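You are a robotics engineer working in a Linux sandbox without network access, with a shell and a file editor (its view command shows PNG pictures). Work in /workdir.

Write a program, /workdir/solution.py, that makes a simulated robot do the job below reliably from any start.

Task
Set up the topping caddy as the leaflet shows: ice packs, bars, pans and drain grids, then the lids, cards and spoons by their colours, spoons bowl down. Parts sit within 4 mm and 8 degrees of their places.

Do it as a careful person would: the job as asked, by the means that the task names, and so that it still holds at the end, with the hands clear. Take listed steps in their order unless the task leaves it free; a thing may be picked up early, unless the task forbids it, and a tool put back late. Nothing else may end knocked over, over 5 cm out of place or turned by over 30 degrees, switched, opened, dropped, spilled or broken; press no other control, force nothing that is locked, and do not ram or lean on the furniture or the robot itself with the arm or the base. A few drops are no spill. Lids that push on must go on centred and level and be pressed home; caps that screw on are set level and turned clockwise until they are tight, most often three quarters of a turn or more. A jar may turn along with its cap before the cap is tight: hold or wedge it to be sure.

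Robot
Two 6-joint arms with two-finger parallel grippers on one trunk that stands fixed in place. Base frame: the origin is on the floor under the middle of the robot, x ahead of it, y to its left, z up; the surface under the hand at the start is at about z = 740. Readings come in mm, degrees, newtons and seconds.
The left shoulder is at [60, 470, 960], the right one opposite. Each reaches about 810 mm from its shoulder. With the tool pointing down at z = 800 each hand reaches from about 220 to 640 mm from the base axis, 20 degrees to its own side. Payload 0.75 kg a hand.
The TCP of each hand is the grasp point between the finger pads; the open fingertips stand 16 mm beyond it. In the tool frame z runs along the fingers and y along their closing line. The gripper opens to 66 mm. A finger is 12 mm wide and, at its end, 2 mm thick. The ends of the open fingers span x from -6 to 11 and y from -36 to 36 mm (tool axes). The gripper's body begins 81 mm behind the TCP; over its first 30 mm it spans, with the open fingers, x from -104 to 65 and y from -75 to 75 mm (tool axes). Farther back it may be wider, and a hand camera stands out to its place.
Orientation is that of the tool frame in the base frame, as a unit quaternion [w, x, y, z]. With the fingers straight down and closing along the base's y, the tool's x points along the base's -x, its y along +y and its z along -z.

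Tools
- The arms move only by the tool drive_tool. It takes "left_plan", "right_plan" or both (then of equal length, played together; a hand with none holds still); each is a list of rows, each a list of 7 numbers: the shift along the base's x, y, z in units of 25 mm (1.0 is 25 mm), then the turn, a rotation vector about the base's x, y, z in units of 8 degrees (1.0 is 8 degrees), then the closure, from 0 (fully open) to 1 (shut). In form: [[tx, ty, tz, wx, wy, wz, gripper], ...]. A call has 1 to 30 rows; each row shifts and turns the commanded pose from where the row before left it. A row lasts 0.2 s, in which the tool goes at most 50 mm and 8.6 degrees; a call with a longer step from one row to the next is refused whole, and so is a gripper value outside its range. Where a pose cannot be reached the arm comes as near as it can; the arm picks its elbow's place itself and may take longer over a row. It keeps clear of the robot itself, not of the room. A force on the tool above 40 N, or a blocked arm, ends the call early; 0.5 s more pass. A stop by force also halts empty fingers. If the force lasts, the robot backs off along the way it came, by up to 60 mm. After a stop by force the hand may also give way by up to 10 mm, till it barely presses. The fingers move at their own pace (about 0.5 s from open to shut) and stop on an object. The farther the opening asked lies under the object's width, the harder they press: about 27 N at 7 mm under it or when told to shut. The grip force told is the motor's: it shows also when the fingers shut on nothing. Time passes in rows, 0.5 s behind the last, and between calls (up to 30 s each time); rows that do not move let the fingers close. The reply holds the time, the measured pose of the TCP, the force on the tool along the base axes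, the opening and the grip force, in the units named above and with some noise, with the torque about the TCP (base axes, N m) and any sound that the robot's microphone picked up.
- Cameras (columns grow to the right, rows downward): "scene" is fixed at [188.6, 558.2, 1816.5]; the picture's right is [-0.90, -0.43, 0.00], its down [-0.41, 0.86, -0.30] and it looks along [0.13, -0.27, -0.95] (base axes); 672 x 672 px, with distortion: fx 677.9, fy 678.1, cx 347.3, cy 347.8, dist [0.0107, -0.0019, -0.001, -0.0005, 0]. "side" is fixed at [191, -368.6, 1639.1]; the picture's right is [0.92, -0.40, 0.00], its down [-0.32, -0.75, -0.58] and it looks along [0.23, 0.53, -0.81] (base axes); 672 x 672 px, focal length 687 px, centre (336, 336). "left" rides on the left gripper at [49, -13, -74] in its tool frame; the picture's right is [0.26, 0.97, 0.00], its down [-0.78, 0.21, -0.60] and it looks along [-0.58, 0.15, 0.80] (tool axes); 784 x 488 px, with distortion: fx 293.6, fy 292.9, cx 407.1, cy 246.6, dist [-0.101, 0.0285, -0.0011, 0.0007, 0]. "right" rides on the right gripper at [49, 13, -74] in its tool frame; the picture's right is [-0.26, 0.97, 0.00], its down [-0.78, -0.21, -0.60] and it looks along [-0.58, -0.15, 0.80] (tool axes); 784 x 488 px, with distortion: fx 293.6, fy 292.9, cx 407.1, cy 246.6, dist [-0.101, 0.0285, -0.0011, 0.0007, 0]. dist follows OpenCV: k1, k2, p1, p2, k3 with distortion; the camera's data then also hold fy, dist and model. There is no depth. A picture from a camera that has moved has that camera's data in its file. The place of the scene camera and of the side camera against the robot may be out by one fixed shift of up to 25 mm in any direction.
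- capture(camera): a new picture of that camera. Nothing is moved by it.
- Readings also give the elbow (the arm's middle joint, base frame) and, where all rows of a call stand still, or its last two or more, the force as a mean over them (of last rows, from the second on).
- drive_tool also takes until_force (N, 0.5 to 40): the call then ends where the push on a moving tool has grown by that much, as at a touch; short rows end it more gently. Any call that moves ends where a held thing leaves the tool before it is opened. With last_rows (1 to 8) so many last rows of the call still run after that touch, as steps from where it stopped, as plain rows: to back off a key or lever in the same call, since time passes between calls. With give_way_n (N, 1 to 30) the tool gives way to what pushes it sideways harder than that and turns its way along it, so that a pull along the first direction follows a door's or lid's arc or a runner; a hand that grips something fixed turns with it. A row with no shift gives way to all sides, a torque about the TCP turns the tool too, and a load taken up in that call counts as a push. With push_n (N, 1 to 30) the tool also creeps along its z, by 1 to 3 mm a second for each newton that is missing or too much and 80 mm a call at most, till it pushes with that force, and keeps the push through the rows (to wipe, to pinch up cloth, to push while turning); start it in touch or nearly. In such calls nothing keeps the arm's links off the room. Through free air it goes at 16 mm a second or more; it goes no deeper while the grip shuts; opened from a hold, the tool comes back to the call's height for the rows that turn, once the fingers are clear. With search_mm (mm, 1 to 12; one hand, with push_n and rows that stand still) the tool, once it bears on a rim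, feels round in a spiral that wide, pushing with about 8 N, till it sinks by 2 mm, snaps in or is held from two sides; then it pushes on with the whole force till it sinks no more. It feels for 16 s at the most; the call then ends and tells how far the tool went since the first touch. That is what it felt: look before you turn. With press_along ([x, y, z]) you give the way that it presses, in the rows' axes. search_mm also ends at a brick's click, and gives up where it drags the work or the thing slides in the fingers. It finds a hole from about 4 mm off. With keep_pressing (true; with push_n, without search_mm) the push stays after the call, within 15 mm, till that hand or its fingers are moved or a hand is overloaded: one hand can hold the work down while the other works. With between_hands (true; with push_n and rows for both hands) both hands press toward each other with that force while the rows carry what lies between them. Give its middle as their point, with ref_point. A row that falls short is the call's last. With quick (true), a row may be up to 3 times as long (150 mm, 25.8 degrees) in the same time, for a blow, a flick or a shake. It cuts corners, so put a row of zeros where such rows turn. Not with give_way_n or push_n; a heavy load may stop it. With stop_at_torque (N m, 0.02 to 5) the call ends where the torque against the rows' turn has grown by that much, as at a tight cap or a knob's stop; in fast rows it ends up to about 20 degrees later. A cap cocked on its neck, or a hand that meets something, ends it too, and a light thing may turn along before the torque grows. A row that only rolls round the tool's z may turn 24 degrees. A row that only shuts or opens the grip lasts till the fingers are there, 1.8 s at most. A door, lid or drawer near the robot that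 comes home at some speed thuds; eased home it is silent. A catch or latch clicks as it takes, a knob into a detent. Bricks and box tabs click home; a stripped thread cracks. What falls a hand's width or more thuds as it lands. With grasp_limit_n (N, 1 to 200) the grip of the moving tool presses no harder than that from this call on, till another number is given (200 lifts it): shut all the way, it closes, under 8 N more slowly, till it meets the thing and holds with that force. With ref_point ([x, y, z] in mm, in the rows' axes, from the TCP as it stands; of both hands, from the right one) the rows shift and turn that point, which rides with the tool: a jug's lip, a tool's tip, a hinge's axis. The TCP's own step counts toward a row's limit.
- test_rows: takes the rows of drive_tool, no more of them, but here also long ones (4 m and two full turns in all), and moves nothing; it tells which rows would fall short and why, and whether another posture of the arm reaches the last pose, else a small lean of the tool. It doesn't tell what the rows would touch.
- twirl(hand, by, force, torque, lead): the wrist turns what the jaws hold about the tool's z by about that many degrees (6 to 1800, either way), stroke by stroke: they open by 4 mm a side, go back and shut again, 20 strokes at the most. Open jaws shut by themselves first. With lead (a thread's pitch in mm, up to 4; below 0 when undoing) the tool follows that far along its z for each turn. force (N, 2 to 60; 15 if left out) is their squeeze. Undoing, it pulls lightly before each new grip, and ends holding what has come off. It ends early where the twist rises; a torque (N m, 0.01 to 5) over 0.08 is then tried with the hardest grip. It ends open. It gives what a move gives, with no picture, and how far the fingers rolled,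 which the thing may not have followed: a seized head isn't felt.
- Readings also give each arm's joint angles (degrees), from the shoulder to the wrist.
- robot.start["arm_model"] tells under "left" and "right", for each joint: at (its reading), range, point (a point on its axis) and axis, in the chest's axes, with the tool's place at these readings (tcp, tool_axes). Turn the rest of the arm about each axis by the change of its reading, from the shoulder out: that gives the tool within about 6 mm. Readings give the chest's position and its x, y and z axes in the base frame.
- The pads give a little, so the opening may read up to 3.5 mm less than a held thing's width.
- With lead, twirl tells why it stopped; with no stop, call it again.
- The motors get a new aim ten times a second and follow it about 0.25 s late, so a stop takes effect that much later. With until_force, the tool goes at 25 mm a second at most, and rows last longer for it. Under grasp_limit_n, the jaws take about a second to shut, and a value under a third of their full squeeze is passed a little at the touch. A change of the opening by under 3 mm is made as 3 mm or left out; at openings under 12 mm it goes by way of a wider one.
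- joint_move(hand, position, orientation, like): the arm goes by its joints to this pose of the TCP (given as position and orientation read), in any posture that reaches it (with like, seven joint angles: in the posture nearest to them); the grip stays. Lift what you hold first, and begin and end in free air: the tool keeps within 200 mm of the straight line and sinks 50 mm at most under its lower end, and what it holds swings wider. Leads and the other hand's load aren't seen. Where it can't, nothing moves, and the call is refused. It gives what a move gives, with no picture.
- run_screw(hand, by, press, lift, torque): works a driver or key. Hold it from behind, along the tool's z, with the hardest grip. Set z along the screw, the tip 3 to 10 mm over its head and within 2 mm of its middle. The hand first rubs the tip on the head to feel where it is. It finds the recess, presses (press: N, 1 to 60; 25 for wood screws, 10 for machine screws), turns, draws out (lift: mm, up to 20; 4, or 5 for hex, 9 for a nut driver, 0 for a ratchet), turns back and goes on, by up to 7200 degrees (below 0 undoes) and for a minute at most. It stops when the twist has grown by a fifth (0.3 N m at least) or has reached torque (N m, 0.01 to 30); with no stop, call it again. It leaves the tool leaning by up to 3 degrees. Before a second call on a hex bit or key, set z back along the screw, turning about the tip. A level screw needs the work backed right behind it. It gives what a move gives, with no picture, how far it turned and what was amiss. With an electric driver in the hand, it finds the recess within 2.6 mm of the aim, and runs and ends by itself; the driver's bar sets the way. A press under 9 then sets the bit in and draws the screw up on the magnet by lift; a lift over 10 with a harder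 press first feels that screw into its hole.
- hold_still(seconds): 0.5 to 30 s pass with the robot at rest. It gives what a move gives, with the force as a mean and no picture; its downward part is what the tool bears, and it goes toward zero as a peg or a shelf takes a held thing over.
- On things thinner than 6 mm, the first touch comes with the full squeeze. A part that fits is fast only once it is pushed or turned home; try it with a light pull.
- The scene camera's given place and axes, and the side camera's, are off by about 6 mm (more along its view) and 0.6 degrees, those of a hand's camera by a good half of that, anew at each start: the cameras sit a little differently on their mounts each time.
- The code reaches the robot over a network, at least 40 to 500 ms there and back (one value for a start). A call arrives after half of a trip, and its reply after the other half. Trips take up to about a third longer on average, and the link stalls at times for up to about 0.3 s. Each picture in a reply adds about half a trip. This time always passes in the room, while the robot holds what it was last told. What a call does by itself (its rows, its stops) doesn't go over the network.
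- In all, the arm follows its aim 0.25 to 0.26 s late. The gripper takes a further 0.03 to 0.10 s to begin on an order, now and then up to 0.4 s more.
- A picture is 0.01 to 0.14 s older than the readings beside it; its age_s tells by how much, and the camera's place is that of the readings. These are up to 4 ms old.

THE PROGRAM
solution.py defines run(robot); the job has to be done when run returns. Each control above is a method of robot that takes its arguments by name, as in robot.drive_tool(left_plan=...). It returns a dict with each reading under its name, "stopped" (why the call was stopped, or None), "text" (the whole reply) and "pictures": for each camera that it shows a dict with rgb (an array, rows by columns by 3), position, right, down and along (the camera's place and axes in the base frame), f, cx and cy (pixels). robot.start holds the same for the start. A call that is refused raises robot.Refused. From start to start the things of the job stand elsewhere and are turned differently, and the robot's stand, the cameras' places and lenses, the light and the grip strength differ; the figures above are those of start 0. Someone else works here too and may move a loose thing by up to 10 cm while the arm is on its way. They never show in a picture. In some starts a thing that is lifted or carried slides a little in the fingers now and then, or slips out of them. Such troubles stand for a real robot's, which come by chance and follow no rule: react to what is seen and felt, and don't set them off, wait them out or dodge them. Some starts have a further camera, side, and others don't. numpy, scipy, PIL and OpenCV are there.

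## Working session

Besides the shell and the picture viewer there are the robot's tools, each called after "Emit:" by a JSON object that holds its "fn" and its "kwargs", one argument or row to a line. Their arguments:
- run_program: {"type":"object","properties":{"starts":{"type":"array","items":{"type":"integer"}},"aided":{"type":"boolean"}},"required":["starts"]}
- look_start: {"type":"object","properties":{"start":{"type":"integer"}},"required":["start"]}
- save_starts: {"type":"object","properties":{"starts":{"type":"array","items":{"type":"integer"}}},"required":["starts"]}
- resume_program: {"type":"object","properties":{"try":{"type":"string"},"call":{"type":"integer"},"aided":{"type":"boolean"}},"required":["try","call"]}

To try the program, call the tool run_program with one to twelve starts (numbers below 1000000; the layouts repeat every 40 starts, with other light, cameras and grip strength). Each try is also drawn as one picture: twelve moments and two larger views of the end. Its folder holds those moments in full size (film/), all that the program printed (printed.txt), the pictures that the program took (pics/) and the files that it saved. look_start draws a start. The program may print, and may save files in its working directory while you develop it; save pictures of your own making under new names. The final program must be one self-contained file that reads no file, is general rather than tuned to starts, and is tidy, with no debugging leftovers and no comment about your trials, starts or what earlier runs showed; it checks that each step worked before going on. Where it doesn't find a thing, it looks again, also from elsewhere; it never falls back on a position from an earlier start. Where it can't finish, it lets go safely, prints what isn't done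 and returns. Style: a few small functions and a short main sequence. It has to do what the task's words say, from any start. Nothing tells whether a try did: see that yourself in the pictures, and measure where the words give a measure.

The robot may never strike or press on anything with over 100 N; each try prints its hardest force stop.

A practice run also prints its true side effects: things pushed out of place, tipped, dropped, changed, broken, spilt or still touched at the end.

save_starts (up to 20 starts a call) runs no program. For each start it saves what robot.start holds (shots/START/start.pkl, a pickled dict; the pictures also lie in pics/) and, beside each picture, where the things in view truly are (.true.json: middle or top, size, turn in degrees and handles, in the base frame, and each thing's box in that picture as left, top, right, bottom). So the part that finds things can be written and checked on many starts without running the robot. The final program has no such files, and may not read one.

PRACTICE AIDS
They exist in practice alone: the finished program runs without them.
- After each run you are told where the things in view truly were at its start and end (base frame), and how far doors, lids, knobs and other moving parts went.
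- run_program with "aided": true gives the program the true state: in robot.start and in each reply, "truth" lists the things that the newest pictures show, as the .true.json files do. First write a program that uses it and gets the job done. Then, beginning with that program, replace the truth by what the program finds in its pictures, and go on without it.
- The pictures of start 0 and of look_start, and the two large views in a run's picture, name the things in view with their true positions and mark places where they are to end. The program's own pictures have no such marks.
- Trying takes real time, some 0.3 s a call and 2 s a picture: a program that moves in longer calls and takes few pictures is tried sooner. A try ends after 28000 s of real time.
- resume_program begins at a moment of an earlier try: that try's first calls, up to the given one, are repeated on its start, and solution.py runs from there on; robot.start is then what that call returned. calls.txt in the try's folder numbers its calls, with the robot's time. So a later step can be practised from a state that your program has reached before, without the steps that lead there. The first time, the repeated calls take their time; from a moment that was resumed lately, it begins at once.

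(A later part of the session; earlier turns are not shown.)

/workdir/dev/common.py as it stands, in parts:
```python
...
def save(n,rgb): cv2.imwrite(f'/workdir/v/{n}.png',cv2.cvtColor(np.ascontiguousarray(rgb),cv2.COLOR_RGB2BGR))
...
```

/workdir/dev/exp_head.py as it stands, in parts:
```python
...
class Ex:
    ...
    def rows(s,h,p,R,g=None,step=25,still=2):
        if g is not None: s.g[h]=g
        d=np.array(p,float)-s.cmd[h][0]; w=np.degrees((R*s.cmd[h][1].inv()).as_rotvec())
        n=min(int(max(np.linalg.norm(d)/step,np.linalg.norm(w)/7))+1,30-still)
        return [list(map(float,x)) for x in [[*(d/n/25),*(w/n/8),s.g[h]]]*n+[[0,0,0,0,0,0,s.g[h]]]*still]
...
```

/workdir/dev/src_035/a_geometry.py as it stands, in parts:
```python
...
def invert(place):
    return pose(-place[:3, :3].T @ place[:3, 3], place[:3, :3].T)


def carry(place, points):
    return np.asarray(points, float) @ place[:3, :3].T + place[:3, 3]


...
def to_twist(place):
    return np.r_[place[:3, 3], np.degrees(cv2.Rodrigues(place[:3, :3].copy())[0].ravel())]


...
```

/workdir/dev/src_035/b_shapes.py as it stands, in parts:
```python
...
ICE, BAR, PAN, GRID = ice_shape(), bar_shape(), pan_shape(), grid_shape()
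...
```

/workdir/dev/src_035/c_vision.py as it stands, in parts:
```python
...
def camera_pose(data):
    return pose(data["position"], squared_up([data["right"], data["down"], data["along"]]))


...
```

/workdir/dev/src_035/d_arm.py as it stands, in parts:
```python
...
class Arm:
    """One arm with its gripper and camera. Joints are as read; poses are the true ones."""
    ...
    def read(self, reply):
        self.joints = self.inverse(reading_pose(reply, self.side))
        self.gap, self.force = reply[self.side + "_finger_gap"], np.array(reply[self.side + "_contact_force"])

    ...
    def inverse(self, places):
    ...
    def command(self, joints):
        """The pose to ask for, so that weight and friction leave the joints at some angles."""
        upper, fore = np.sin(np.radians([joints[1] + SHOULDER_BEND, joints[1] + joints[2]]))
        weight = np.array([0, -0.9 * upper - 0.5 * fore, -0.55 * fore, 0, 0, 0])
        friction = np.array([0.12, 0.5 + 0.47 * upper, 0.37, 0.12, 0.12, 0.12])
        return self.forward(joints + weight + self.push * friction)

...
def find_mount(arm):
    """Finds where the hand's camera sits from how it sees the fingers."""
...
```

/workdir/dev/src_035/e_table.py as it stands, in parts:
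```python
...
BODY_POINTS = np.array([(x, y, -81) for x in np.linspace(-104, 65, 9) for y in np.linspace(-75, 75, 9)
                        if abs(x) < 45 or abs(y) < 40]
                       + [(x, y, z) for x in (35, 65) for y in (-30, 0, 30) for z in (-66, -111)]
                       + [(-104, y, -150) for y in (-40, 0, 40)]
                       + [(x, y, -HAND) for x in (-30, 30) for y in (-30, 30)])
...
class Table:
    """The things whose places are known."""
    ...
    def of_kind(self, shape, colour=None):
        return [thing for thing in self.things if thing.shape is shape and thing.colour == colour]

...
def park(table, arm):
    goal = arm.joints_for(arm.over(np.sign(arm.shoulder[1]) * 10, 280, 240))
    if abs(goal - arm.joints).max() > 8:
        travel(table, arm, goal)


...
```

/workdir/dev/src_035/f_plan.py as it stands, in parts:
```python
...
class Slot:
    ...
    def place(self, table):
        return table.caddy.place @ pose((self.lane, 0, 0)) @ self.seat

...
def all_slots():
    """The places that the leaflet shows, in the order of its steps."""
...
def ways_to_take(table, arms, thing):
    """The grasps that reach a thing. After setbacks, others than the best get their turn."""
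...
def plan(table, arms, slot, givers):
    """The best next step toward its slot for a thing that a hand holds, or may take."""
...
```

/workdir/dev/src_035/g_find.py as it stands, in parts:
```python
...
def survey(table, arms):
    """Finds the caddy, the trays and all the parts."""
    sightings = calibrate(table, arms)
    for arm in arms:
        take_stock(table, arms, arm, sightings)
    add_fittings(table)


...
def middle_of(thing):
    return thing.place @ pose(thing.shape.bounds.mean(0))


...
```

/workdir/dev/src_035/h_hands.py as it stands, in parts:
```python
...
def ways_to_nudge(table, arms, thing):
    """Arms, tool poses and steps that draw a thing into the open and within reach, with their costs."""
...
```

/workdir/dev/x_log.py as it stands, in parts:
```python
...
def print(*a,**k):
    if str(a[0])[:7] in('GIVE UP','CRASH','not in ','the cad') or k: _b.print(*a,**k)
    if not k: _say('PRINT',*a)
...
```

```bash
cd /workdir; sed -n '/^class Arm/,/def slide/p' src/d_arm* | head -190; ls runs/035_start2003/pics/*.png | xargs -n1 basename | tr '\n' ' '
```

```text
class Arm:
    """One arm with its gripper and camera. Joints are as read; poses are the true ones."""

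    def __init__(self, robot, side):
        self.robot, self.side = robot, side
        model, chest = robot.start["arm_model"][side], np.round(robot.start["chest position"])
        self.shoulder = chest + model["point"][1]
        self.error = np.zeros(6)        # true joint angles less the readings
        self.flange = pose()            # where the fingers truly sit on the wrist
        self.lens = robot.start["pictures"][side]
        self.nominal_mount = invert(pose(chest + model["tcp"], squared_up(model["tool_axes"]))) @ camera_pose(self.lens)
        self.mount = self.nominal_mount
        self.push = np.zeros(6)         # which way each joint was last driven
        self.opening = FULL_GAP
        self.load = None
        self.read(robot.start)
        self.aim = self.command(self.joints)    # where the robot's command is believed to stand

    def read(self, reply):
        self.joints = self.inverse(reading_pose(reply, self.side))
        self.gap, self.force = reply[self.side + "_finger_gap"], np.array(reply[self.side + "_contact_force"])

    def forward(self, joints):
        heading = rotation((0, 0, joints[0]))
        upper = heading @ rotation((0, joints[1] + SHOULDER_BEND, 0))
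        fore = heading @ rotation((0, joints[1] + joints[2], 0))
        tool = fore @ rotation((0, 0, joints[3])) @ rotation((0, joints[4], 0)) @ rotation((0, 0, joints[5]))
        return pose(self.shoulder + UPPER_ARM * upper[:, 2] + FOREARM * fore[:, 2] + HAND * tool[:, 2], tool)

    def inverse(self, places):
        x, y, z = np.moveaxis(places[..., :3, 3] - HAND * places[..., :3, 2] - self.shoulder, -1, 0)
        span = np.sqrt(x * x + y * y + z * z)
        heading, slope = np.arctan2(y, x), np.arctan2(np.hypot(x, y), z)
        upper, fore = (np.arccos(np.clip((a * a + span * span - b * b) / (2 * a * span), -1, 1))
                       for a, b in ((UPPER_ARM, FOREARM), (FOREARM, UPPER_ARM)))
        side = np.stack([-np.sin(heading), np.cos(heading), 0 * heading], -1)
        along = np.sin(slope + fore)[..., None] * np.cross(side, UP) + np.cos(slope + fore)[..., None] * UP
        rest = np.stack([np.cross(side, along), side, along], -2) @ places[..., :3, :3]
        angles = [heading, slope - upper, upper + fore, np.arctan2(rest[..., 1, 2], rest[..., 0, 2]),
                  np.arccos(np.clip(rest[..., 2, 2], -1, 1)), np.arctan2(rest[..., 2, 1], -rest[..., 2, 0])]
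        return np.degrees(np.stack(angles, -1)) + (0, -SHOULDER_BEND, SHOULDER_BEND, 0, 0, 0)

    def tool(self, joints=None):
        return self.forward((self.joints if joints is None else joints) + self.error) @ self.flange

    def joints_for(self, tools):
        return self.inverse(tools @ invert(self.flange)) - self.error

    def nearest_joints(self, tool):
        """Joints for a pose; one that is too far away is drawn in toward the shoulder."""
        inward = unit((self.shoulder - tool[:3, 3]) * (1, 1, 0))
        joints = self.joints_for(np.array([pose(inward * step) @ tool for step in np.arange(0, 120, 0.5)]))
        within = (joints[:, 2] > LOWEST[2] - 1) & (joints[:, 1] < HIGHEST[1] + 0.5)
        return np.clip(joints[np.argmax(within)], LOWEST - 1, HIGHEST + 1)

    def bearing(self, point):
        return np.degrees(np.arctan2(point[1] - self.shoulder[1], point[0] - self.shoulder[0]))

    def over(self, heading, radius, height, lean=0.0):
        """A pose that points down, placed by its bearing and distance from the shoulder."""
        return pose((*self.shoulder[:2], TABLE + height), (0, 0, heading)) @ pose((radius, 0, 0), (0, 180 - lean, 0))

    def view(self, data):
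        fingers = [carry(invert(self.mount), finger)
                   for piece in FINGER_PIECES for finger in both_fingers(piece, self.gap)]
        return View(data, self.tool() @ self.mount, fingers, self.joints)

    def sees(self, tool, points):
        """Which of some points are in the camera's picture beyond the fingertips, with the tool at a pose."""
        x, y, z = carry(invert(tool @ self.mount), points).T
        return (abs(x) < 1.2 * z) & (y > -0.8 * z) & (y < 0.1 * z)

    def look(self):
        data = self.robot.capture(camera=self.side)["pictures"][self.side]
        self.joints = self.inverse(camera_pose(data) @ invert(self.nominal_mount))
        return self.view(data)

    def command(self, joints):
        """The pose to ask for, so that weight and friction leave the joints at some angles."""
        upper, fore = np.sin(np.radians([joints[1] + SHOULDER_BEND, joints[1] + joints[2]]))
        weight = np.array([0, -0.9 * upper - 0.5 * fore, -0.55 * fore, 0, 0, 0])
        friction = np.array([0.12, 0.5 + 0.47 * upper, 0.37, 0.12, 0.12, 0.12])
        return self.forward(joints + weight + self.push * friction)

    def learn(self):
        """Corrects where the command is believed to stand, by where the arm has come to rest."""
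        step = step_between(self.aim, self.command(self.joints))
        step[3:] *= np.linalg.norm(step[3:]) > 0.7
        self.aim = stepped(self.aim, limited(step / 2, 5, 1))

    def row_to(self, aim, opening):
        step = limited(step_between(self.aim, aim), 49, 8.4)
        self.aim, self.opening = stepped(self.aim, step), opening
        return [*map(float, step / (25, 25, 25, 8, 8, 8)), float(1 - opening / FULL_GAP)]

    def drive(self, aims, openings):
        """Sends the command through some poses, one row each."""
        steps = list(zip(aims, openings))
        for first in range(0, len(steps), 30):
            rows = [self.row_to(*step) for step in steps[first:first + 30]]
            reply = self.robot.drive_tool(**{self.side + "_plan": rows})
            self.read(reply)
            asked = self.aim
            if reply["stopped"] or "out of reach" in reply["text"]:
                self.push *= not reply["stopped"]
                self.aim = self.command(self.joints)
            if self.load and (self.gap < SHUT or "left the tool" in reply["text"]):
                raise Trouble(f"the {self.lose()} slipped out of the {self.side} hand")
            if reply["stopped"] or np.linalg.norm((self.aim - asked)[:3, 3]) > 12:
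                raise Trouble(f"the {self.side} arm did not get through: {reply['stopped'] or 'out of reach'}")

    def lose(self):
        """Gives up the load for lost below the hand."""
        thing, middle = self.load.thing, carry(self.tool() @ self.load.place, self.load.shape.bounds.mean(0))
        thing.near, self.load = np.r_[middle[:2], TRAY_FLOOR], None
        return thing

    def grip(self, opening):
        self.drive([self.aim] * 3, [opening] * 3)

    def paced(self, path, speed):
        """Joint angles along a path, some mm apart and closer at both ends."""
        path = np.vstack([self.joints, path])
        tools = [self.forward(joints) for joints in path]
        steps = np.array([offset(a, b) for a, b in zip(tools, tools[1:])]).reshape(-1, 2, 3)
        run = np.r_[0, np.cumsum((np.linalg.norm(steps, axis=2) / (speed, 7.5)).max(1) + 1e-6)]
        pace = np.r_[0.3, 0.7, np.ones(int(run[-1])), 0.7, 0.3]
        return np.stack([np.interp(np.cumsum(pace) / pace.sum() * run[-1], run, column) for column in path.T], 1)

    def play(self, rows, first=None, then=None):
        """Moves through joint angles, one row each, with the fingers set first or afterwards."""
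        aims, last = [self.aim] * (2 if first else 0), self.joints
        for joints in rows:
            moved = abs(joints - last) > 0.1
            self.push, last = np.where(moved, np.sign(joints - last), self.push), np.where(moved, joints, last)
            aims.append(self.command(joints))
        self.drive(aims + aims[-1:] * 3, [first or self.opening] * (len(aims) + 1) + [then or first or self.opening] * 2)

    def follow(self, path, speed=35, **fingers):
        """Moves along joint angles through free air. Held up near their end, it backs off."""
        rows = self.paced(path, speed)
        self.play(rows, **fingers)
        if np.linalg.norm(offset(self.tool(), self.tool(path[-1]))[:3]) > 18:
            self.play(rows[:-6:-1])
            self.aim = self.command(self.joints)
            raise Trouble(f"the {self.side} arm is held up")
        self.learn()

    def line_to(self, tool, start=None):
        """Joints along the straight way to a pose."""
        start = self.tool() if start is None else start
        way = offset(start, tool)
        shares = np.linspace(0, 1, 2 + int(np.linalg.norm(way[:3]) / 8))[1:]
        return np.array([self.nearest_joints(start @ from_twist(share * way)) for share in shares])

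    def slide(self, tool, speed=18, **fingers):
000_left.png 000_right.png 000_scene.png 000_side.png 002_left.png 005_right.png 007_left.png 010_left.png 013_left.png 017_left.png 020_left.png 025_right.png 027_right.png 030_right.png 033_right.png 037_left.png 040_left.png 042_left.png 045_left.png 047_left.png 050_left.png 054_right.png 056_right.png 059_right.png 061_right.png 064_right.png 066_right.png 071_left.png 073_left.png 081_left.png 084_left.png 090_left.png 098_left.png 100_left.png 108_left.png 111_left.png 122_left.png 126_left.png 129_left.png 133_right.png 135_right.png 143_right.png 145_right.png 152_right.png 159_left.png 161_left.png 169_left.png 171_left.png 182_left.png 186_left.png 188_left.png 
```

Emit:
{"fn": "save_starts", "kwargs": {
  "starts": [2003]
}}

```text
shots/2003: start.pkl, pics/000_scene.true.json, pics/000_right.true.json, pics/000_left.true.json, pics/000_side.true.json
```

```bash
cd /workdir; cat > dev/rp.py <<'E'
"""rp.py RUN_startS: replays the survey on the saved pictures"""
import sys,glob,json,pickle,os,numpy as np
from PIL import Image
d='/workdir/runs/'+sys.argv[1]; S=sys.argv[1].split('start')[1]
src=''.join(open(f).read() for f in sorted(glob.glob('/workdir/src/*.py')))
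exec(src)
np.set_printoptions(suppress=True,linewidth=200,precision=1)
pics=[f for f in sorted(glob.glob(d+'/pics/*.png'),key=lambda f:int(os.path.basename(f).split('_')[0])) if not os.path.basename(f).startswith('000')]
def load(f):
    x=json.load(open(f[:-3]+'json')); x['rgb']=np.array(Image.open(f).convert('RGB')); return x
class R:
    start=pickle.load(open(f'/workdir/shots/{S}/start.pkl','rb')); Refused=KeyError
    def capture(s,camera):
        f=pics.pop(0); assert camera in f,(f,camera); return {'pictures':{camera:load(f)}}
def drive(s,aims,openings): s.aim=aims[len(openings)-1]; s.gap=s.opening=openings[-1]
def play(s,rows,first=None,then=None): s.joints=np.array(rows[-1]); s.aim=s.command(s.joints); s.gap=s.opening=then or first or s.opening
Arm.drive=drive; Arm.play=play
robot=R(); table,arms,slots=Table(),[Arm(robot,'left'),Arm(robot,'right')],all_slots()
_fit=fit; BARS=[]
def fit(thing,views,guess,spread,others=(),frame=None):
    r=_fit(thing,views,guess,spread,others,frame)
    if thing.shape is BAR: print('  bar fit',carry(r.place,BAR.bounds.mean(0)).round(),to_twist(r.place)[3:].round(),'sup %.2f n %d ev %.0f'%(r.support,r.count,r.evidence))
    return r
for arm in arms: park(table,arm); find_mount(arm)
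survey(table,arms)
for t in table.things: print(t,None if t.place is None else (middle_of(t)[:3,3].round(),to_twist(t.place)[3:].round()))
print('next',pics[:2])
E
ls src; timeout 250 python dev/rp.py 035_start2003
```

```text
a_geometry.py
b_shapes.py
c_vision.py
d_arm.py
e_table.py
f_plan.py
g_find.py
h_hands.py
i_job.py
  bar fit [ 428. -186.  756.] [-2.  1. 88.] sup 0.72 n 381 ev 102
  bar fit [ 398. -259.  756.] [-4. -2. 56.] sup 0.56 n 161 ev 18
  bar fit [ 410. -186.  755.] [-2.  1. 87.] sup 0.63 n 351 ev 63
  bar fit [ 408. -196.  755.] [ 3. -4. 87.] sup 0.53 n 363 ev 28
  bar fit [ 446. -197.  754.] [ 1. -6. 87.] sup 0.31 n 305 ev -42
  bar fit [ 378. -184.  755.] [ 2. -3. 86.] sup 0.45 n 294 ev 1
  bar fit [ 356. -233.  760.] [-0. -0. 56.] sup 0.51 n 168 ev 9
  bar fit [ 414. -171.  748.] [ 5. -4. 87.] sup 0.51 n 271 ev 17
  bar fit [ 399. -259.  744.] [-2. -1. 56.] sup 0.66 n 157 ev 32
  bar fit [ 429. -185.  751.] [ 0.  1. 88.] sup 0.71 n 290 ev 74
  bar fit [ 417. -183.  747.] [ 2. -2. 87.] sup 0.54 n 245 ev 23
  bar fit [ 556. -246.  744.] [-0. -2. 91.] sup 0.37 n 161 ev -13
  bar fit [ 611. -246.  744.] [ 1.  0. 89.] sup 0.41 n 80 ev -3
  bar fit [ 613. -210.  749.] [-3. -2. 86.] sup 0.31 n 337 ev -47
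  bar fit [ 604. -246.  741.] [-0. -1. 88.] sup 0.60 n 80 ev 12
  bar fit [ 414. -171.  748.] [ 3. -3. 88.] sup 0.53 n 248 ev 19
caddy (array([480., 202., 775.]), array([ 0.,  0., 10.]))
yellow lid (array([557., 515., 758.]), array([ 0.,  0., 90.]))
green lid (array([557., 420., 758.]), array([ 0.,  0., 90.]))
red lid (array([557., 609., 758.]), array([ 0.,  0., 90.]))
pan (array([416., 421., 769.]), array([ 0.,  0., 90.]))
pan (array([416., 515., 769.]), array([ 0.,  0., 90.]))
pan (array([416., 609., 769.]), array([ 0.,  0., 90.]))
tray (array([509., 514., 746.]), array([ 0.,  0., 90.]))
yellow card (array([647., 428., 763.]), array([ 0.,  0., 91.]))
green card (array([647., 604., 763.]), array([ 0.,  1., 89.]))
red card (array([647., 516., 763.]), array([ 1.,  1., 90.]))
blue ice pack (array([586., -13., 754.]), array([ 0.,  0., 84.]))
blue ice pack (array([582., -91., 754.]), array([ 0.,  0., 91.]))
drain grid (array([431.,  -4., 758.]), array([ 0.,  0., 87.]))
drain grid (array([428., -70., 758.]), array([ 0.,  0., 87.]))
drain grid (array([ 425., -136.,  758.]), array([ 0.,  0., 87.]))
tray (array([ 518., -112.,  746.]), array([ 0.,  0., 88.]))
yellow spoon (array([ 595., -190.,  754.]), array([-1.,  2., 87.]))
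green spoon (array([ 594., -228.,  754.]), array([ 0.,  1., 87.]))
red spoon (array([ 597., -152.,  755.]), array([-0.,  1., 87.]))
bar (array([ 399., -259.,  744.]), array([-2., -1., 56.]))
bar (array([ 428., -186.,  756.]), array([-2.,  1., 88.]))
card holder (array([647., 428., 751.]), array([ 0.,  0., 91.]))
card holder (array([647., 604., 751.]), array([ 0.,  0., 89.]))
card holder (array([647., 516., 751.]), array([ 0.,  0., 90.]))
rails (array([ 505., -186.,  747.]), array([  0.,   0., -92.]))
next ['/workdir/runs/035_start2003/pics/071_left.png', '/workdir/runs/035_start2003/pics/073_left.png']
```

View /workdir/runs/035_start2019/film.png

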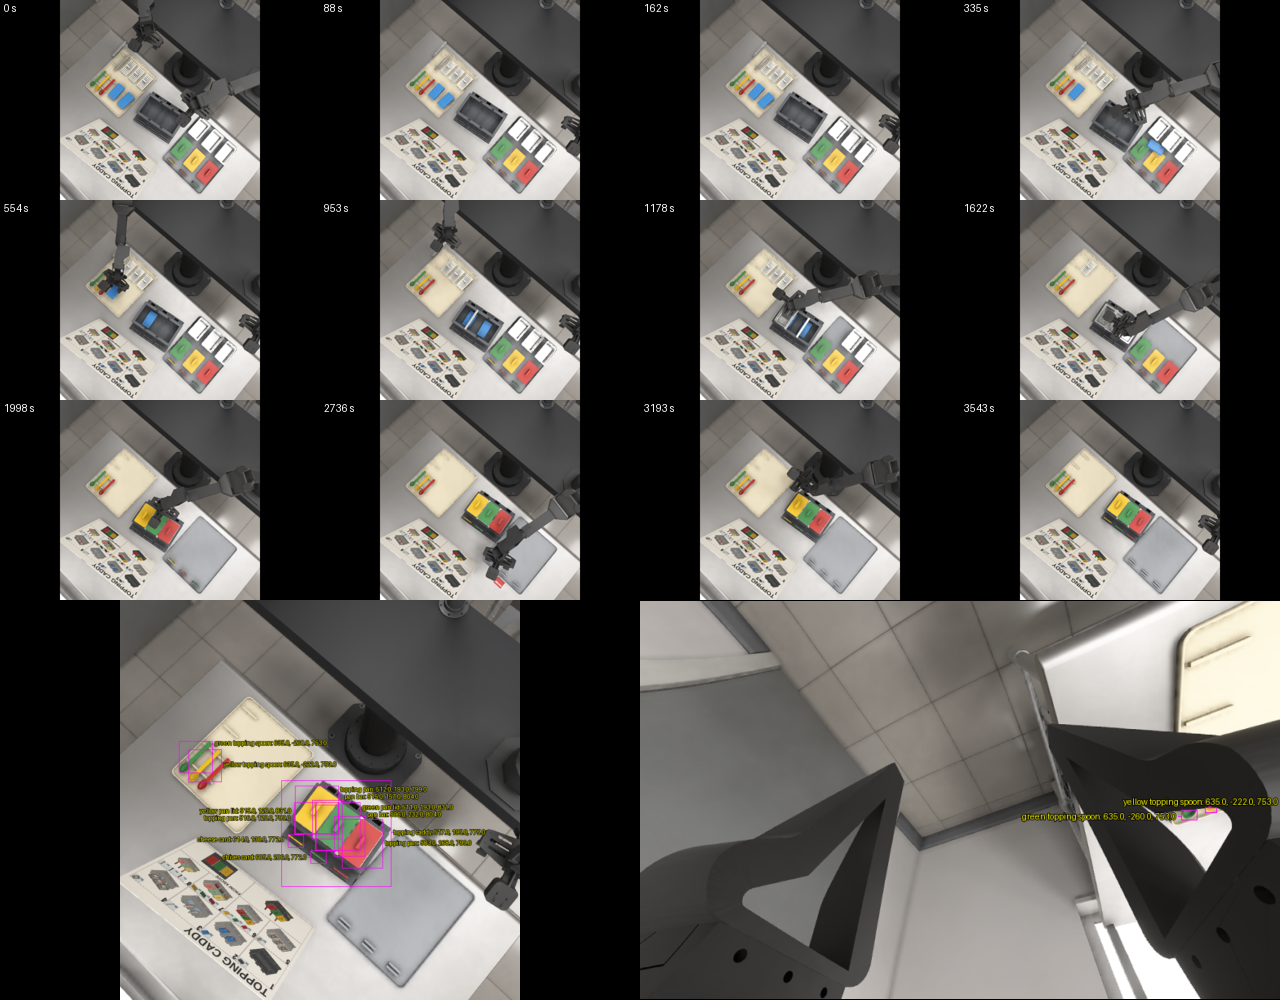

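```bash
cd /workdir; cat >> dev/rp.py <<'E'
slot=[s for s in slots if s.shape is BAR][0]
for t in table.of_kind(BAR):
    slot.thing=t; w=ways_to_take(table,arms,t); o=plan(table,arms,slot,w)
    print('bar',t.place[:3,3].round(),np.linalg.norm(t.place[:3,3]-table.caddy.place[:3,3]).round(),len(w),round(o.cost,1),o.step,'nudge',round(min(w[0] for w in ways_to_nudge(table,arms,t)),1),flush=True)
E
timeout 250 python dev/rp.py 035_start2003 | tail -2
cat > dev/cs2.py <<'E'
"""cs2.py RUN from to step: contact sheet"""
import sys,glob,os
from PIL import Image,ImageDraw
d='/workdir/runs/'+sys.argv[1]; a,b=int(sys.argv[2]),int(sys.argv[3]); st=int(sys.argv[4]) if len(sys.argv)>4 else 1
n=lambda f:int(os.path.basename(f).split('_')[0])
fs=[f for f in sorted(glob.glob(d+'/pics/*.png'),key=n) if a<=n(f)<=b][::st][:36]
C=6 if len(fs)>16 else 4; w=1560//C; h=w*488//784
im=Image.new('RGB',(w*C,h*((len(fs)+C-1)//C)))
for i,f in enumerate(fs):
    t=Image.open(f).convert('RGB').resize((w,h),Image.LANCZOS); ImageDraw.Draw(t).text((2,2),os.path.basename(f)[:-4],fill=(255,255,0)); im.paste(t,(i%C*w,i//C*h))
im.save('/tmp/cs.png'); print(len(fs))
E
ls runs/035_start2019/pics/*.png | xargs -n1 basename | sort -n | tail -130 | tr '\n' ' ' | sed 's/.png//g;s/_left/L/g;s/_right/R/g'
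```

```text
bar [ 399. -260.  738.] 475.0 66 8.5 put down nudge 2225.7
bar [ 428. -187.  750.] 399.0 164 6.3 put down nudge 2238.0
797L 808L 810L 821L 823L 825L 834L 836L 843L 847L 849L 852L 854L 861L 864L 871L 876L 878L 881L 883L 885L 887L 890L 892L 894L 896L 898L 900L 902L 904L 906L 908L 910L 912L 915L 917L 919L 921L 923L 925L 928L 930L 932L 934L 936L 938L 940L 942L 954L 956L 958L 960L 972L 974L 976L 978L 981L 983L 985L 987L 989L 991L 993L 995L 1004L 1013L 1021L 1023L 1031L 1039L 1041L 1043L 1046L 1049L 1051L 1053L 1055L 1057L 1059L 1061L 1070L 1078L 1086L 1094L 1103L 1112L 1120L 1128L 1136L 1144L 1152L 1156L 1158L 1165L 1169L 1171R 1179R 1185R 1187L 1200R 1202L 1210L 1216L 1218L 1220L 1222L 1224L 1226L 1228L 1230L 1238L 1246L 1254L 1256L 1258L 1266L 1268L 1271L 1274R 1276R 1283R 1288R 1290L 1298L 1301L 1311L 1320L 1327L 1331L 1333L 
```

```bash
cd /workdir; python dev/cs2.py 035_start2019 843 935
```

```text
36
```

View /tmp/cs.png

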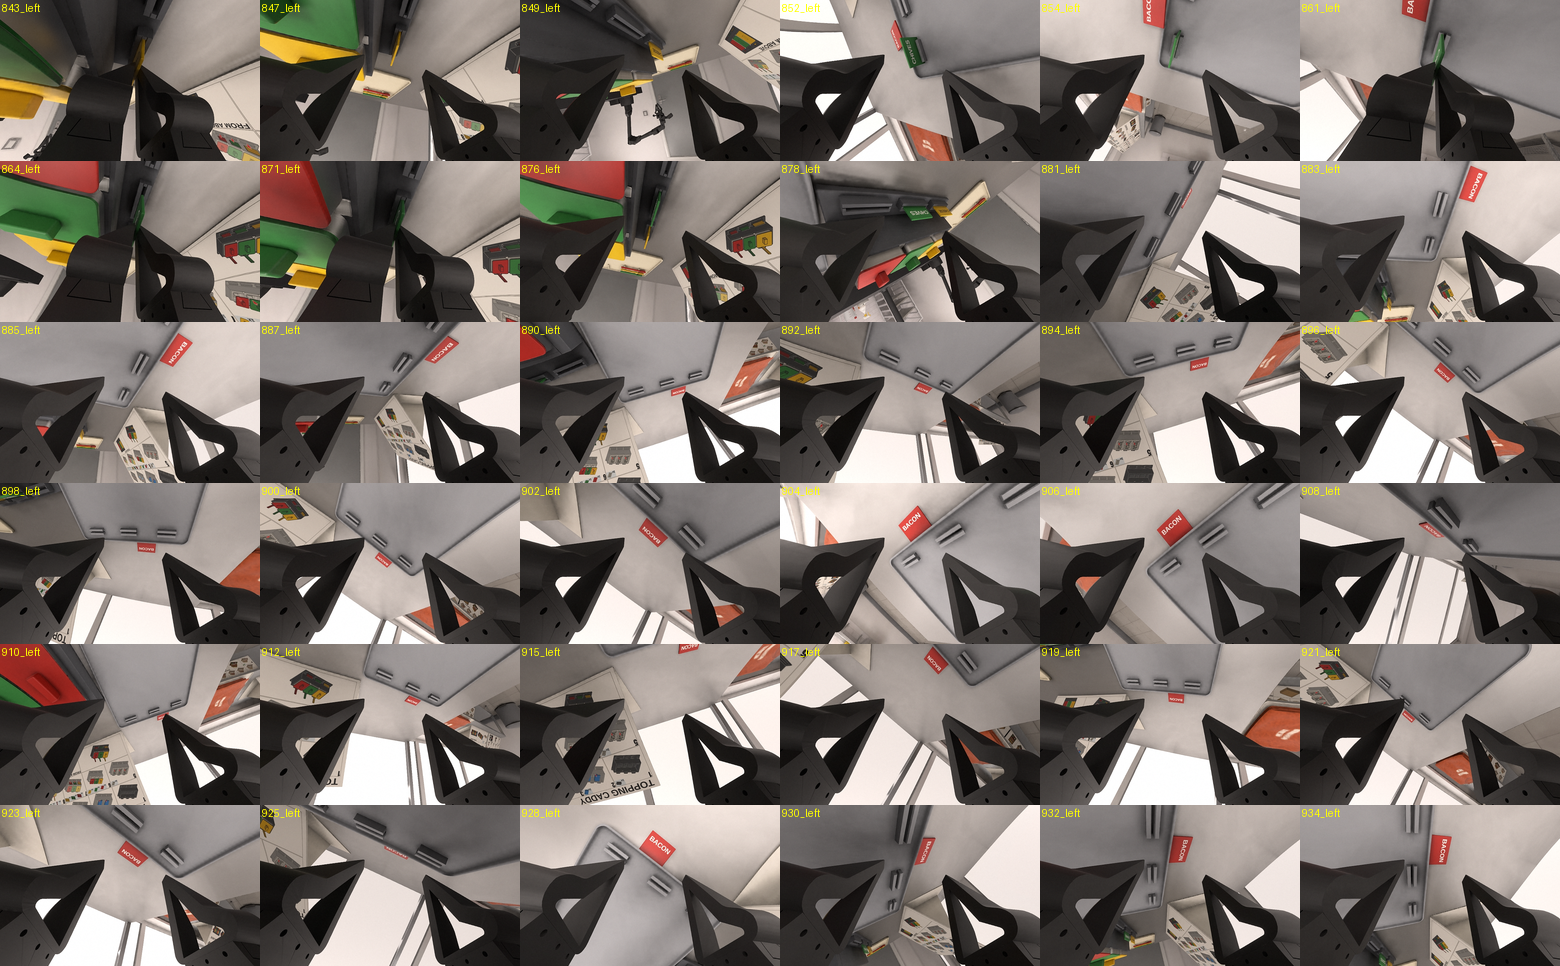

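```bash
cd /workdir; python dev/cs2.py 035_start2019 715 840; cp /tmp/cs.png /tmp/cs1.png; python dev/cs2.py 035_start2019 936 1160
```

```text
29
36
```

View /tmp/cs1.png

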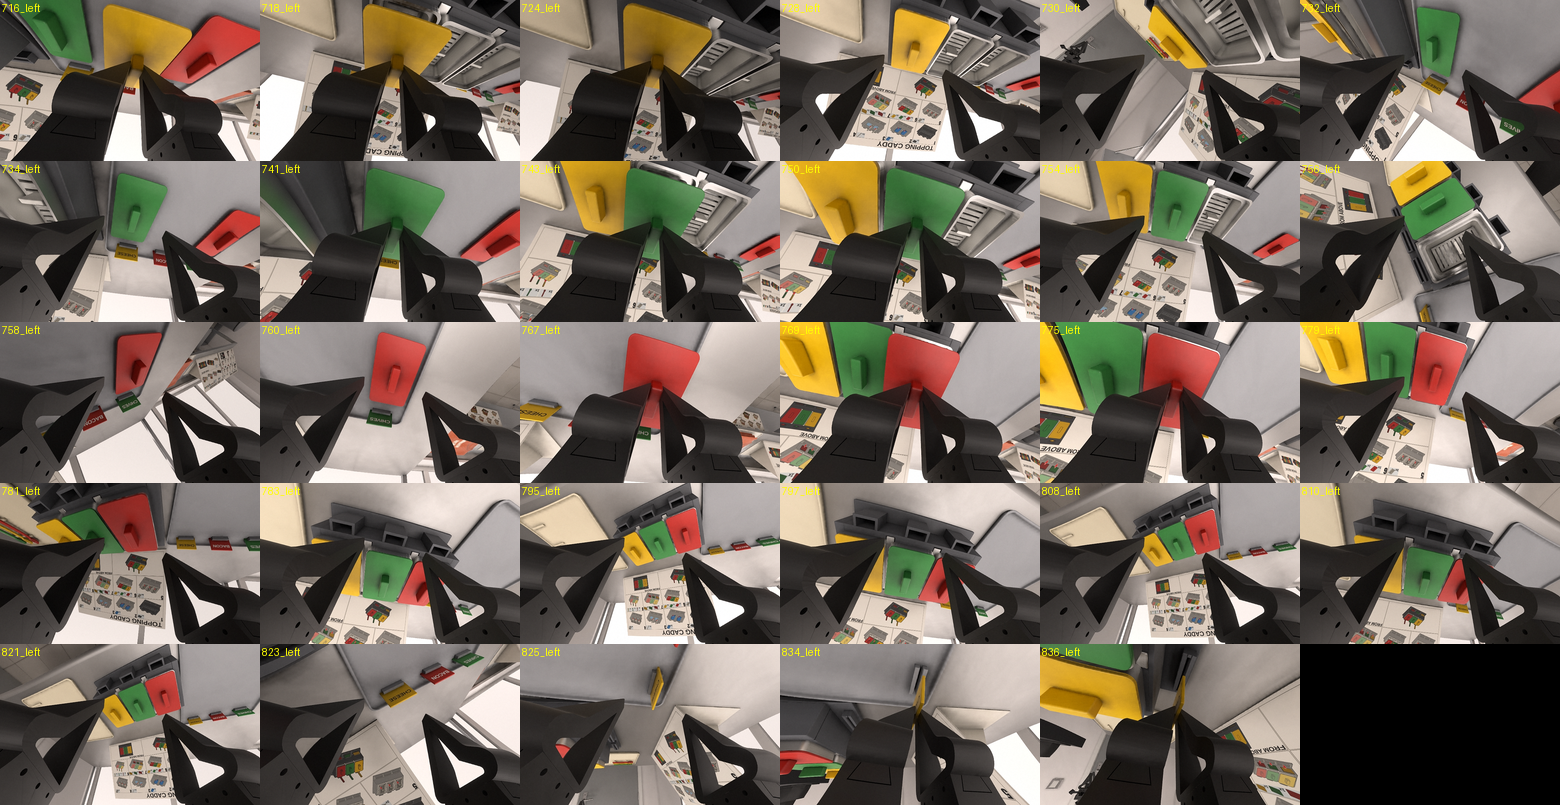

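```bash
cd /workdir; grep -n "BODY_POINTS\|FINGER_POINTS\|FINGER_PIECES" src/*.py | head; sed -n '/^def hand_points/,/^def /p;/^def clearance/,/^def /p;/^def route/,/^def [a-z]*(/p' src/*.py; sed -n '/^def viewpoints/,/^def /p;/^def travel/,/^def /p;/    def relief/,/    def /p;/    def settle/,/^class/p' src/*.py
```

```text
src/b_shapes.py:201:FINGER_PIECES = [
src/d_arm.py:122:                   for piece in FINGER_PIECES for finger in both_fingers(piece, self.gap)]
src/e_table.py:16:FINGER_POINTS = np.vstack([outline_points(FINGER_PIECES[0], 12), *FINGER_PIECES[1:]])
src/e_table.py:17:BODY_POINTS = np.array([(x, y, -81) for x in np.linspace(-104, 65, 9) for y in np.linspace(-75, 75, 9)
src/e_table.py:26:    points = [*both_fingers(FINGER_POINTS, gap), BODY_POINTS]
src/f_plan.py:187:        shut = both_fingers(FINGER_POINTS, max(opening - 11, 0))
src/f_plan.py:273:        hand = carry(offer.grasp.held, np.vstack([hand_points(FULL_GAP)[::3], BODY_POINTS[::3] - 70 * UP]))
def hand_points(gap, load=None):
    """Points on a gripper and on what it holds, in tool axes."""
    points = [*both_fingers(FINGER_POINTS, gap), BODY_POINTS]
    if load:
        points.append(carry(load.place, outline_points(corners(load.shape.bounds), 15)))
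    return np.vstack(points)


def heights_at(relief, points):
def clearance(relief, tools, points):
    """How far above the relief points stay that ride on a tool, or on each of many."""
    points = points @ np.swapaxes(tools[..., :3, :3], -1, -2) + tools[..., None, :3, 3]
    return (points[..., 2] - heights_at(relief, points)).min(-1)


def levelled(place, height):
def route(table, arm, goal):
    """Joints that lead up, across and down to a posture, clear of all that is known. A load is kept low."""
    relief = np.maximum(table.relief(15), TABLE + (30 if arm.load else 40))
    points, ends = hand_points(max(arm.gap, arm.opening), arm.load), (arm.tool(), arm.tool(goal))
    levels = min(tool[2, 3] for tool in ends) + np.arange(0, 300, 15)
    up, down = (np.array([arm.nearest_joints(raised(tool, max(level - tool[2, 3], 0))) for level in levels]) for tool in ends)
    columns = np.linspace(up, down, 3 + int(abs(up - down)[:8].max() / 3))
    clear = np.array([clearance(relief, np.array([arm.tool(joints) for joints in column]), points) > 20 for column in columns])
    lowest, index = np.where(clear.any(1), clear.argmax(1), len(levels) - 1), np.arange(len(columns))
    chosen = (lowest - bool(arm.load) * abs(index[:, None] - index)).max(1)
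    return np.vstack([up[:chosen[0]], columns[index, chosen], down[:chosen[-1]][::-1], goal])


def travel(table, arm, goal, **options):
    def settle(self, tool, point, way, **fingers):
        """Runs up to a pose. Each joint comes in as it will go on, so its friction stays the same."""
        goal = self.nearest_joints(tool)
        onward = goal - self.nearest_joints(pose(-12 * way) @ tool)
        onward = np.copysign(np.maximum(abs(onward), (0.5, 0.9, 0.9, 0, 0, 0)), onward)
        run_up = (backed(self.tool(goal - onward), HAND) - backed(self.tool(goal), HAND))[:3, 3]
        far, near, nearer = (pose(share * run_up) @ tool for share in (1.4, 0.7, 0.3))
        rows = self.paced(self.line_to(far), 18)
        self.play(np.vstack([rows, np.linspace(rows[-1], self.nearest_joints(near), 4)]), **fingers)
        self.go_on(near, -0.4 * run_up, point, 0.85)
        self.go_on(nearer, -0.3 * run_up, point, 0.5)


# ---------------------------------------------------------------- calibration

LIKELY_ERRORS = np.array([1.5, 0.6, 0.6, 4, 2, 4, 0.8, 0.8, 0.8, 0.3, 0.3, 0.3])


def find_mount(arm):
    """Finds where the hand's camera sits from how it sees the fingers."""
    view = View(arm.look().data, arm.nominal_mount)
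    found = fit(Thing(fingers_shape(arm.gap)), [view], pose(), (3, 3, 3, 0.4, 0.4, 0.4), frame=view.place)
    if found.support > 0.55:
        arm.mount = invert(found.place) @ arm.nominal_mount
    return found.support > 0.55


class Sighting:
    def relief(self, margin=0, *but):
        """The height of the highest thing within a margin of each square mm."""
        relief = np.full(MAP_SIZE, TABLE, np.float32)
        places = [(thing, thing.lost_at if thing.place is None else thing.place) for thing in self.things if thing not in but]
        blocks = [carry(place, corners(block)) for thing, place in places if place is not None for block in thing.shape.blocks]
        for block in sorted(blocks, key=lambda block: block[:, 2].max()):
            hull = cv2.convexHull(np.rint(16 * (block[:, :2] - MAP_CORNER)).astype(np.int32))
            cv2.fillConvexPoly(relief, hull, float(block[:, 2].max()), shift=4)
        if self.of_kind(TRAY):    # the leaflet leans back behind the middle of the table
            x, y = (corner + np.arange(size) for corner, size in zip(MAP_CORNER, MAP_SIZE[::-1]))
            foot = max(carry(thing.place, corners(thing.shape.bounds))[:, 0].max() for thing in self.placed()) + 25
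            foot += 150 * (abs(y - self.extent()[1].mean()) > 290)
            np.maximum(relief, TABLE + 2.5 * (np.float32(x) - np.float32(foot)[:, None]), out=relief)
        else:
            np.maximum(relief, TABLE + 90, out=relief)
        relief[:, :STAND_FRONT - MAP_CORNER[0]] = STAND_TOP
        return cv2.dilate(relief, np.ones((2 * margin + 1,) * 2, np.uint8)) if margin else relief


def route(table, arm, goal):
    """Joints that lead up, across and down to a posture, clear of all that is known. A load is kept low."""
    relief = np.maximum(table.relief(15), TABLE + (30 if arm.load else 40))
    points, ends = hand_points(max(arm.gap, arm.opening), arm.load), (arm.tool(), arm.tool(goal))
    levels = min(tool[2, 3] for tool in ends) + np.arange(0, 300, 15)
    up, down = (np.array([arm.nearest_joints(raised(tool, max(level - tool[2, 3], 0))) for level in levels]) for tool in ends)
    columns = np.linspace(up, down, 3 + int(abs(up - down)[:8].max() / 3))
    clear = np.array([clearance(relief, np.array([arm.tool(joints) for joints in column]), points) > 20 for column in columns])
    lowest, index = np.where(clear.any(1), clear.argmax(1), len(levels) - 1), np.arange(len(columns))
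    chosen = (lowest - bool(arm.load) * abs(index[:, None] - index)).max(1)
    return np.vstack([up[:chosen[0]], columns[index, chosen], down[:chosen[-1]][::-1], goal])


def travel(table, arm, goal, **options):
def travel(table, arm, goal, **options):
    arm.follow(route(table, arm, goal), **options)
    arm.follow(route(table, arm, goal), **options)




def park(table, arm):
def park(table, arm):
    goal = arm.joints_for(arm.over(np.sign(arm.shoulder[1]) * 10, 280, 240))
    if abs(goal - arm.joints).max() > 8:
        travel(table, arm, goal)


ATTITUDES = np.array([turned(roll, -lean) @ turned(z=spin) @ DOWN for lean in range(-30, 61, 10)
                      for roll in range(-45, 46, 15) for spin in range(-180, 180, 20)])


def viewpoints(table, arm, target, distance, like):
def viewpoints(table, arm, target, distance, like):
    """Postures that look at a point, each from another side, and their costs.
    """Postures that look at a point, each from another side, and their costs.


    The cheapest come first: those at about a distance, with the tool turned like a given pose.
    The cheapest come first: those at about a distance, with the tool turned like a given pose.
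    """
    """
    sight = arm.mount[:3, :3] @ unit(np.array([0, -0.35, 1]))
    sight = arm.mount[:3, :3] @ unit(np.array([0, -0.35, 1]))
    extra = np.repeat([0, 30, 60, 100, 150, 220], len(ATTITUDES))
    extra = np.repeat([0, 30, 60, 100, 150, 220], len(ATTITUDES))
    tools = np.tile(turned(z=arm.bearing(target)) @ ATTITUDES, (6, 1, 1))
    tools = np.tile(turned(z=arm.bearing(target)) @ ATTITUDES, (6, 1, 1))
    aimed = arm.mount[:3, 3] + (distance + extra)[:, None] * sight
    aimed = arm.mount[:3, 3] + (distance + extra)[:, None] * sight
    tools[:, :3, 3] = target - np.einsum("nij,nj->ni", tools[:, :3, :3], aimed)
    tools[:, :3, 3] = target - np.einsum("nij,nj->ni", tools[:, :3, :3], aimed)
    joints = arm.joints_for(tools)
    joints = arm.joints_for(tools)
    turn = np.degrees(np.arccos(np.clip((tools[:, :3, :3] * like[:3, :3]).sum((1, 2)) / 2 - 0.5, -1, 1)))
    turn = np.degrees(np.arccos(np.clip((tools[:, :3, :3] * like[:3, :3]).sum((1, 2)) / 2 - 0.5, -1, 1)))
    costs = strain(joints) + extra / 40 + turn / 40
    costs = strain(joints) + extra / 40 + turn / 40
    order = np.argsort(costs)[:min(np.isfinite(costs).sum(), 1500)]
    order = np.argsort(costs)[:min(np.isfinite(costs).sum(), 1500)]
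    order = order[clearance(table.relief(15), tools[order], hand_points(FULL_GAP, arm.load)[::2]) > 22]
    order = order[clearance(table.relief(15), tools[order], hand_points(FULL_GAP, arm.load)[::2]) > 22]
    if not len(order):
    if not len(order):
        raise Trouble(f"the {arm.side} hand cannot look at {target.round()}")
        raise Trouble(f"the {arm.side} hand cannot look at {target.round()}")
    sides = np.rint((tools[order, :3, :3] @ sight)[:, :2] / 0.25)
    sides = np.rint((tools[order, :3, :3] @ sight)[:, :2] / 0.25)
    order = order[np.sort(np.unique(sides, axis=0, return_index=True)[1])]
    order = order[np.sort(np.unique(sides, axis=0, return_index=True)[1])]
    return joints[order], costs[order]
    return joints[order], costs[order]




def look_from(table, arm, joints):
def look_from(table, arm, joints):
    travel(table, arm, joints, first=None if arm.load else FULL_GAP)
    return arm.look()


def look_toward(table, arm, target, distance, lean, roll, spin):
    """Takes a picture of a point, with the tool turned about as asked."""
    like = turned(z=arm.bearing(target)) @ turned(roll, -lean) @ turned(z=spin) @ DOWN
    return look_from(table, arm, viewpoints(table, arm, target, distance, like)[0][0])


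# ---------------------------------------------------------------- grasps and places

@dataclass(eq=False)
class Grasp:
    held: np.ndarray            # the tool in the thing's axes once the jaws have squared it up
    width: float
    cost: float = 0.0
    tools: np.ndarray = None    # the tool, more or less askew, as the fingers shut
    skews: np.ndarray = None    # what each of these costs

    @property
    def opening(self):
```

```bash
cd /workdir; cat > dev/tp.py <<'E'
"""tp.py RUN pics..: nominal tool poses at pictures"""
import sys,glob,json,pickle,os,numpy as np
exec(''.join(open(f).read() for f in sorted(glob.glob('/workdir/src/*.py'))))
np.set_printoptions(suppress=True,linewidth=200,precision=2)
class R: start=pickle.load(open('/workdir/shots/2003/start.pkl','rb'))
arms={s:Arm(R,s) for s in('left','right')}
for n in sys.argv[2:]:
    f=glob.glob(f'/workdir/runs/{sys.argv[1]}/pics/{n}_*.json')[0]; a=arms['left' if 'left' in f else 'right']
    t=camera_pose(json.load(open(f)))@invert(a.nominal_mount); p=carry(t,BODY_POINTS)
    print(n,'tcp',t[:3,3].round(),'z',t[:3,2],'x',t[:3,0],'q',a.inverse(t).round(),'lowest body',p[p[:,2].argmin()].round(),'cam',camera_pose(json.load(open(f)))[:3,3].round())
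E
python dev/tp.py 035_start2019 821 823 825 834 836 852 854 861; ls runs/035_start2008/pics/*.png | xargs -n1 basename | sort -n | sed 's/.png//g;s/_left/L/g;s/_right/R/g' | awk '$1+0>640 && $1+0<900' | tr '\n' ' '; python dev/cs2.py 035_start2008 690 830
```

```text
821 tcp [421. 217. 992.] z [ 0.19 -0.07 -0.98] x [-0.81  0.55 -0.2 ] q [-36.   9.  92.   4.  68.  -4.] lowest body [ 339.  232. 1043.] cam [ 360.  239. 1055.]
823 tcp [657. 332. 835.] z [ 0.44  0.44 -0.78] x [-0.83  0.54 -0.15] q [-24.  53.  57.  41.  62. -11.] lowest body [558. 266. 847.] cam [579. 316. 879.]
825 tcp [674. 393. 831.] z [ 0.2  -0.29 -0.93] x [ 0.06  0.96 -0.29] q [ -2.  55.  47. -18.  66.  96.] lowest body [635. 474. 868.] cam [649. 462. 884.]
834 tcp [687. 378. 814.] z [ 0.18 -0.3  -0.94] x [ 0.05  0.96 -0.29] q [ -3.  63.  34. -18.  72.  92.] lowest body [649. 460. 851.] cam [664. 447. 867.]
836 tcp [609. 128. 830.] z [ 0.08 -0.44 -0.89] x [-0.09  0.89 -0.45] q [-25.  62.  36. -23.  68.  65.] lowest body [568. 212. 859.] cam [586. 204. 874.]
852 tcp [640. 584. 823.] z [ 0.51 -0.39 -0.77] x [-0.67 -0.74 -0.08] q [ 22.  45.  75. -48.  48.   5.] lowest body [529. 624. 834.] cam [576. 569. 884.]
854 tcp [682. 544. 844.] z [ 0.19  0.21 -0.96] x [ 0.01 -0.98 -0.21] q [  3.  58.  37.  12.  73. -89.] lowest body [641. 468. 888.] cam [681. 481. 908.]
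861 tcp [691. 558. 820.] z [ 0.22  0.22 -0.95] x [ 0.05 -0.98 -0.21] q [  4.  61.  37.  12.  68. -90.] lowest body [650. 480. 862.] cam [689. 494. 883.]
642L 644L 646L 653L 655L 662L 666L 668L 670L 672L 679L 681L 688L 693L 695L 697L 699L 701L 703L 706L 708L 710L 712L 714L 716L 718L 721L 723L 725L 732L 736L 738R 746R 749R 759R 766R 770R 772R 775L 777L 779L 781L 784L 786L 788L 791L 793L 795L 797L 799L 801L 803L 810L 814L 816R 825R 828R 835R 839R 841R 844L 855L 858R 860R 868R 872R 874L 882L 886L 897L 36
```

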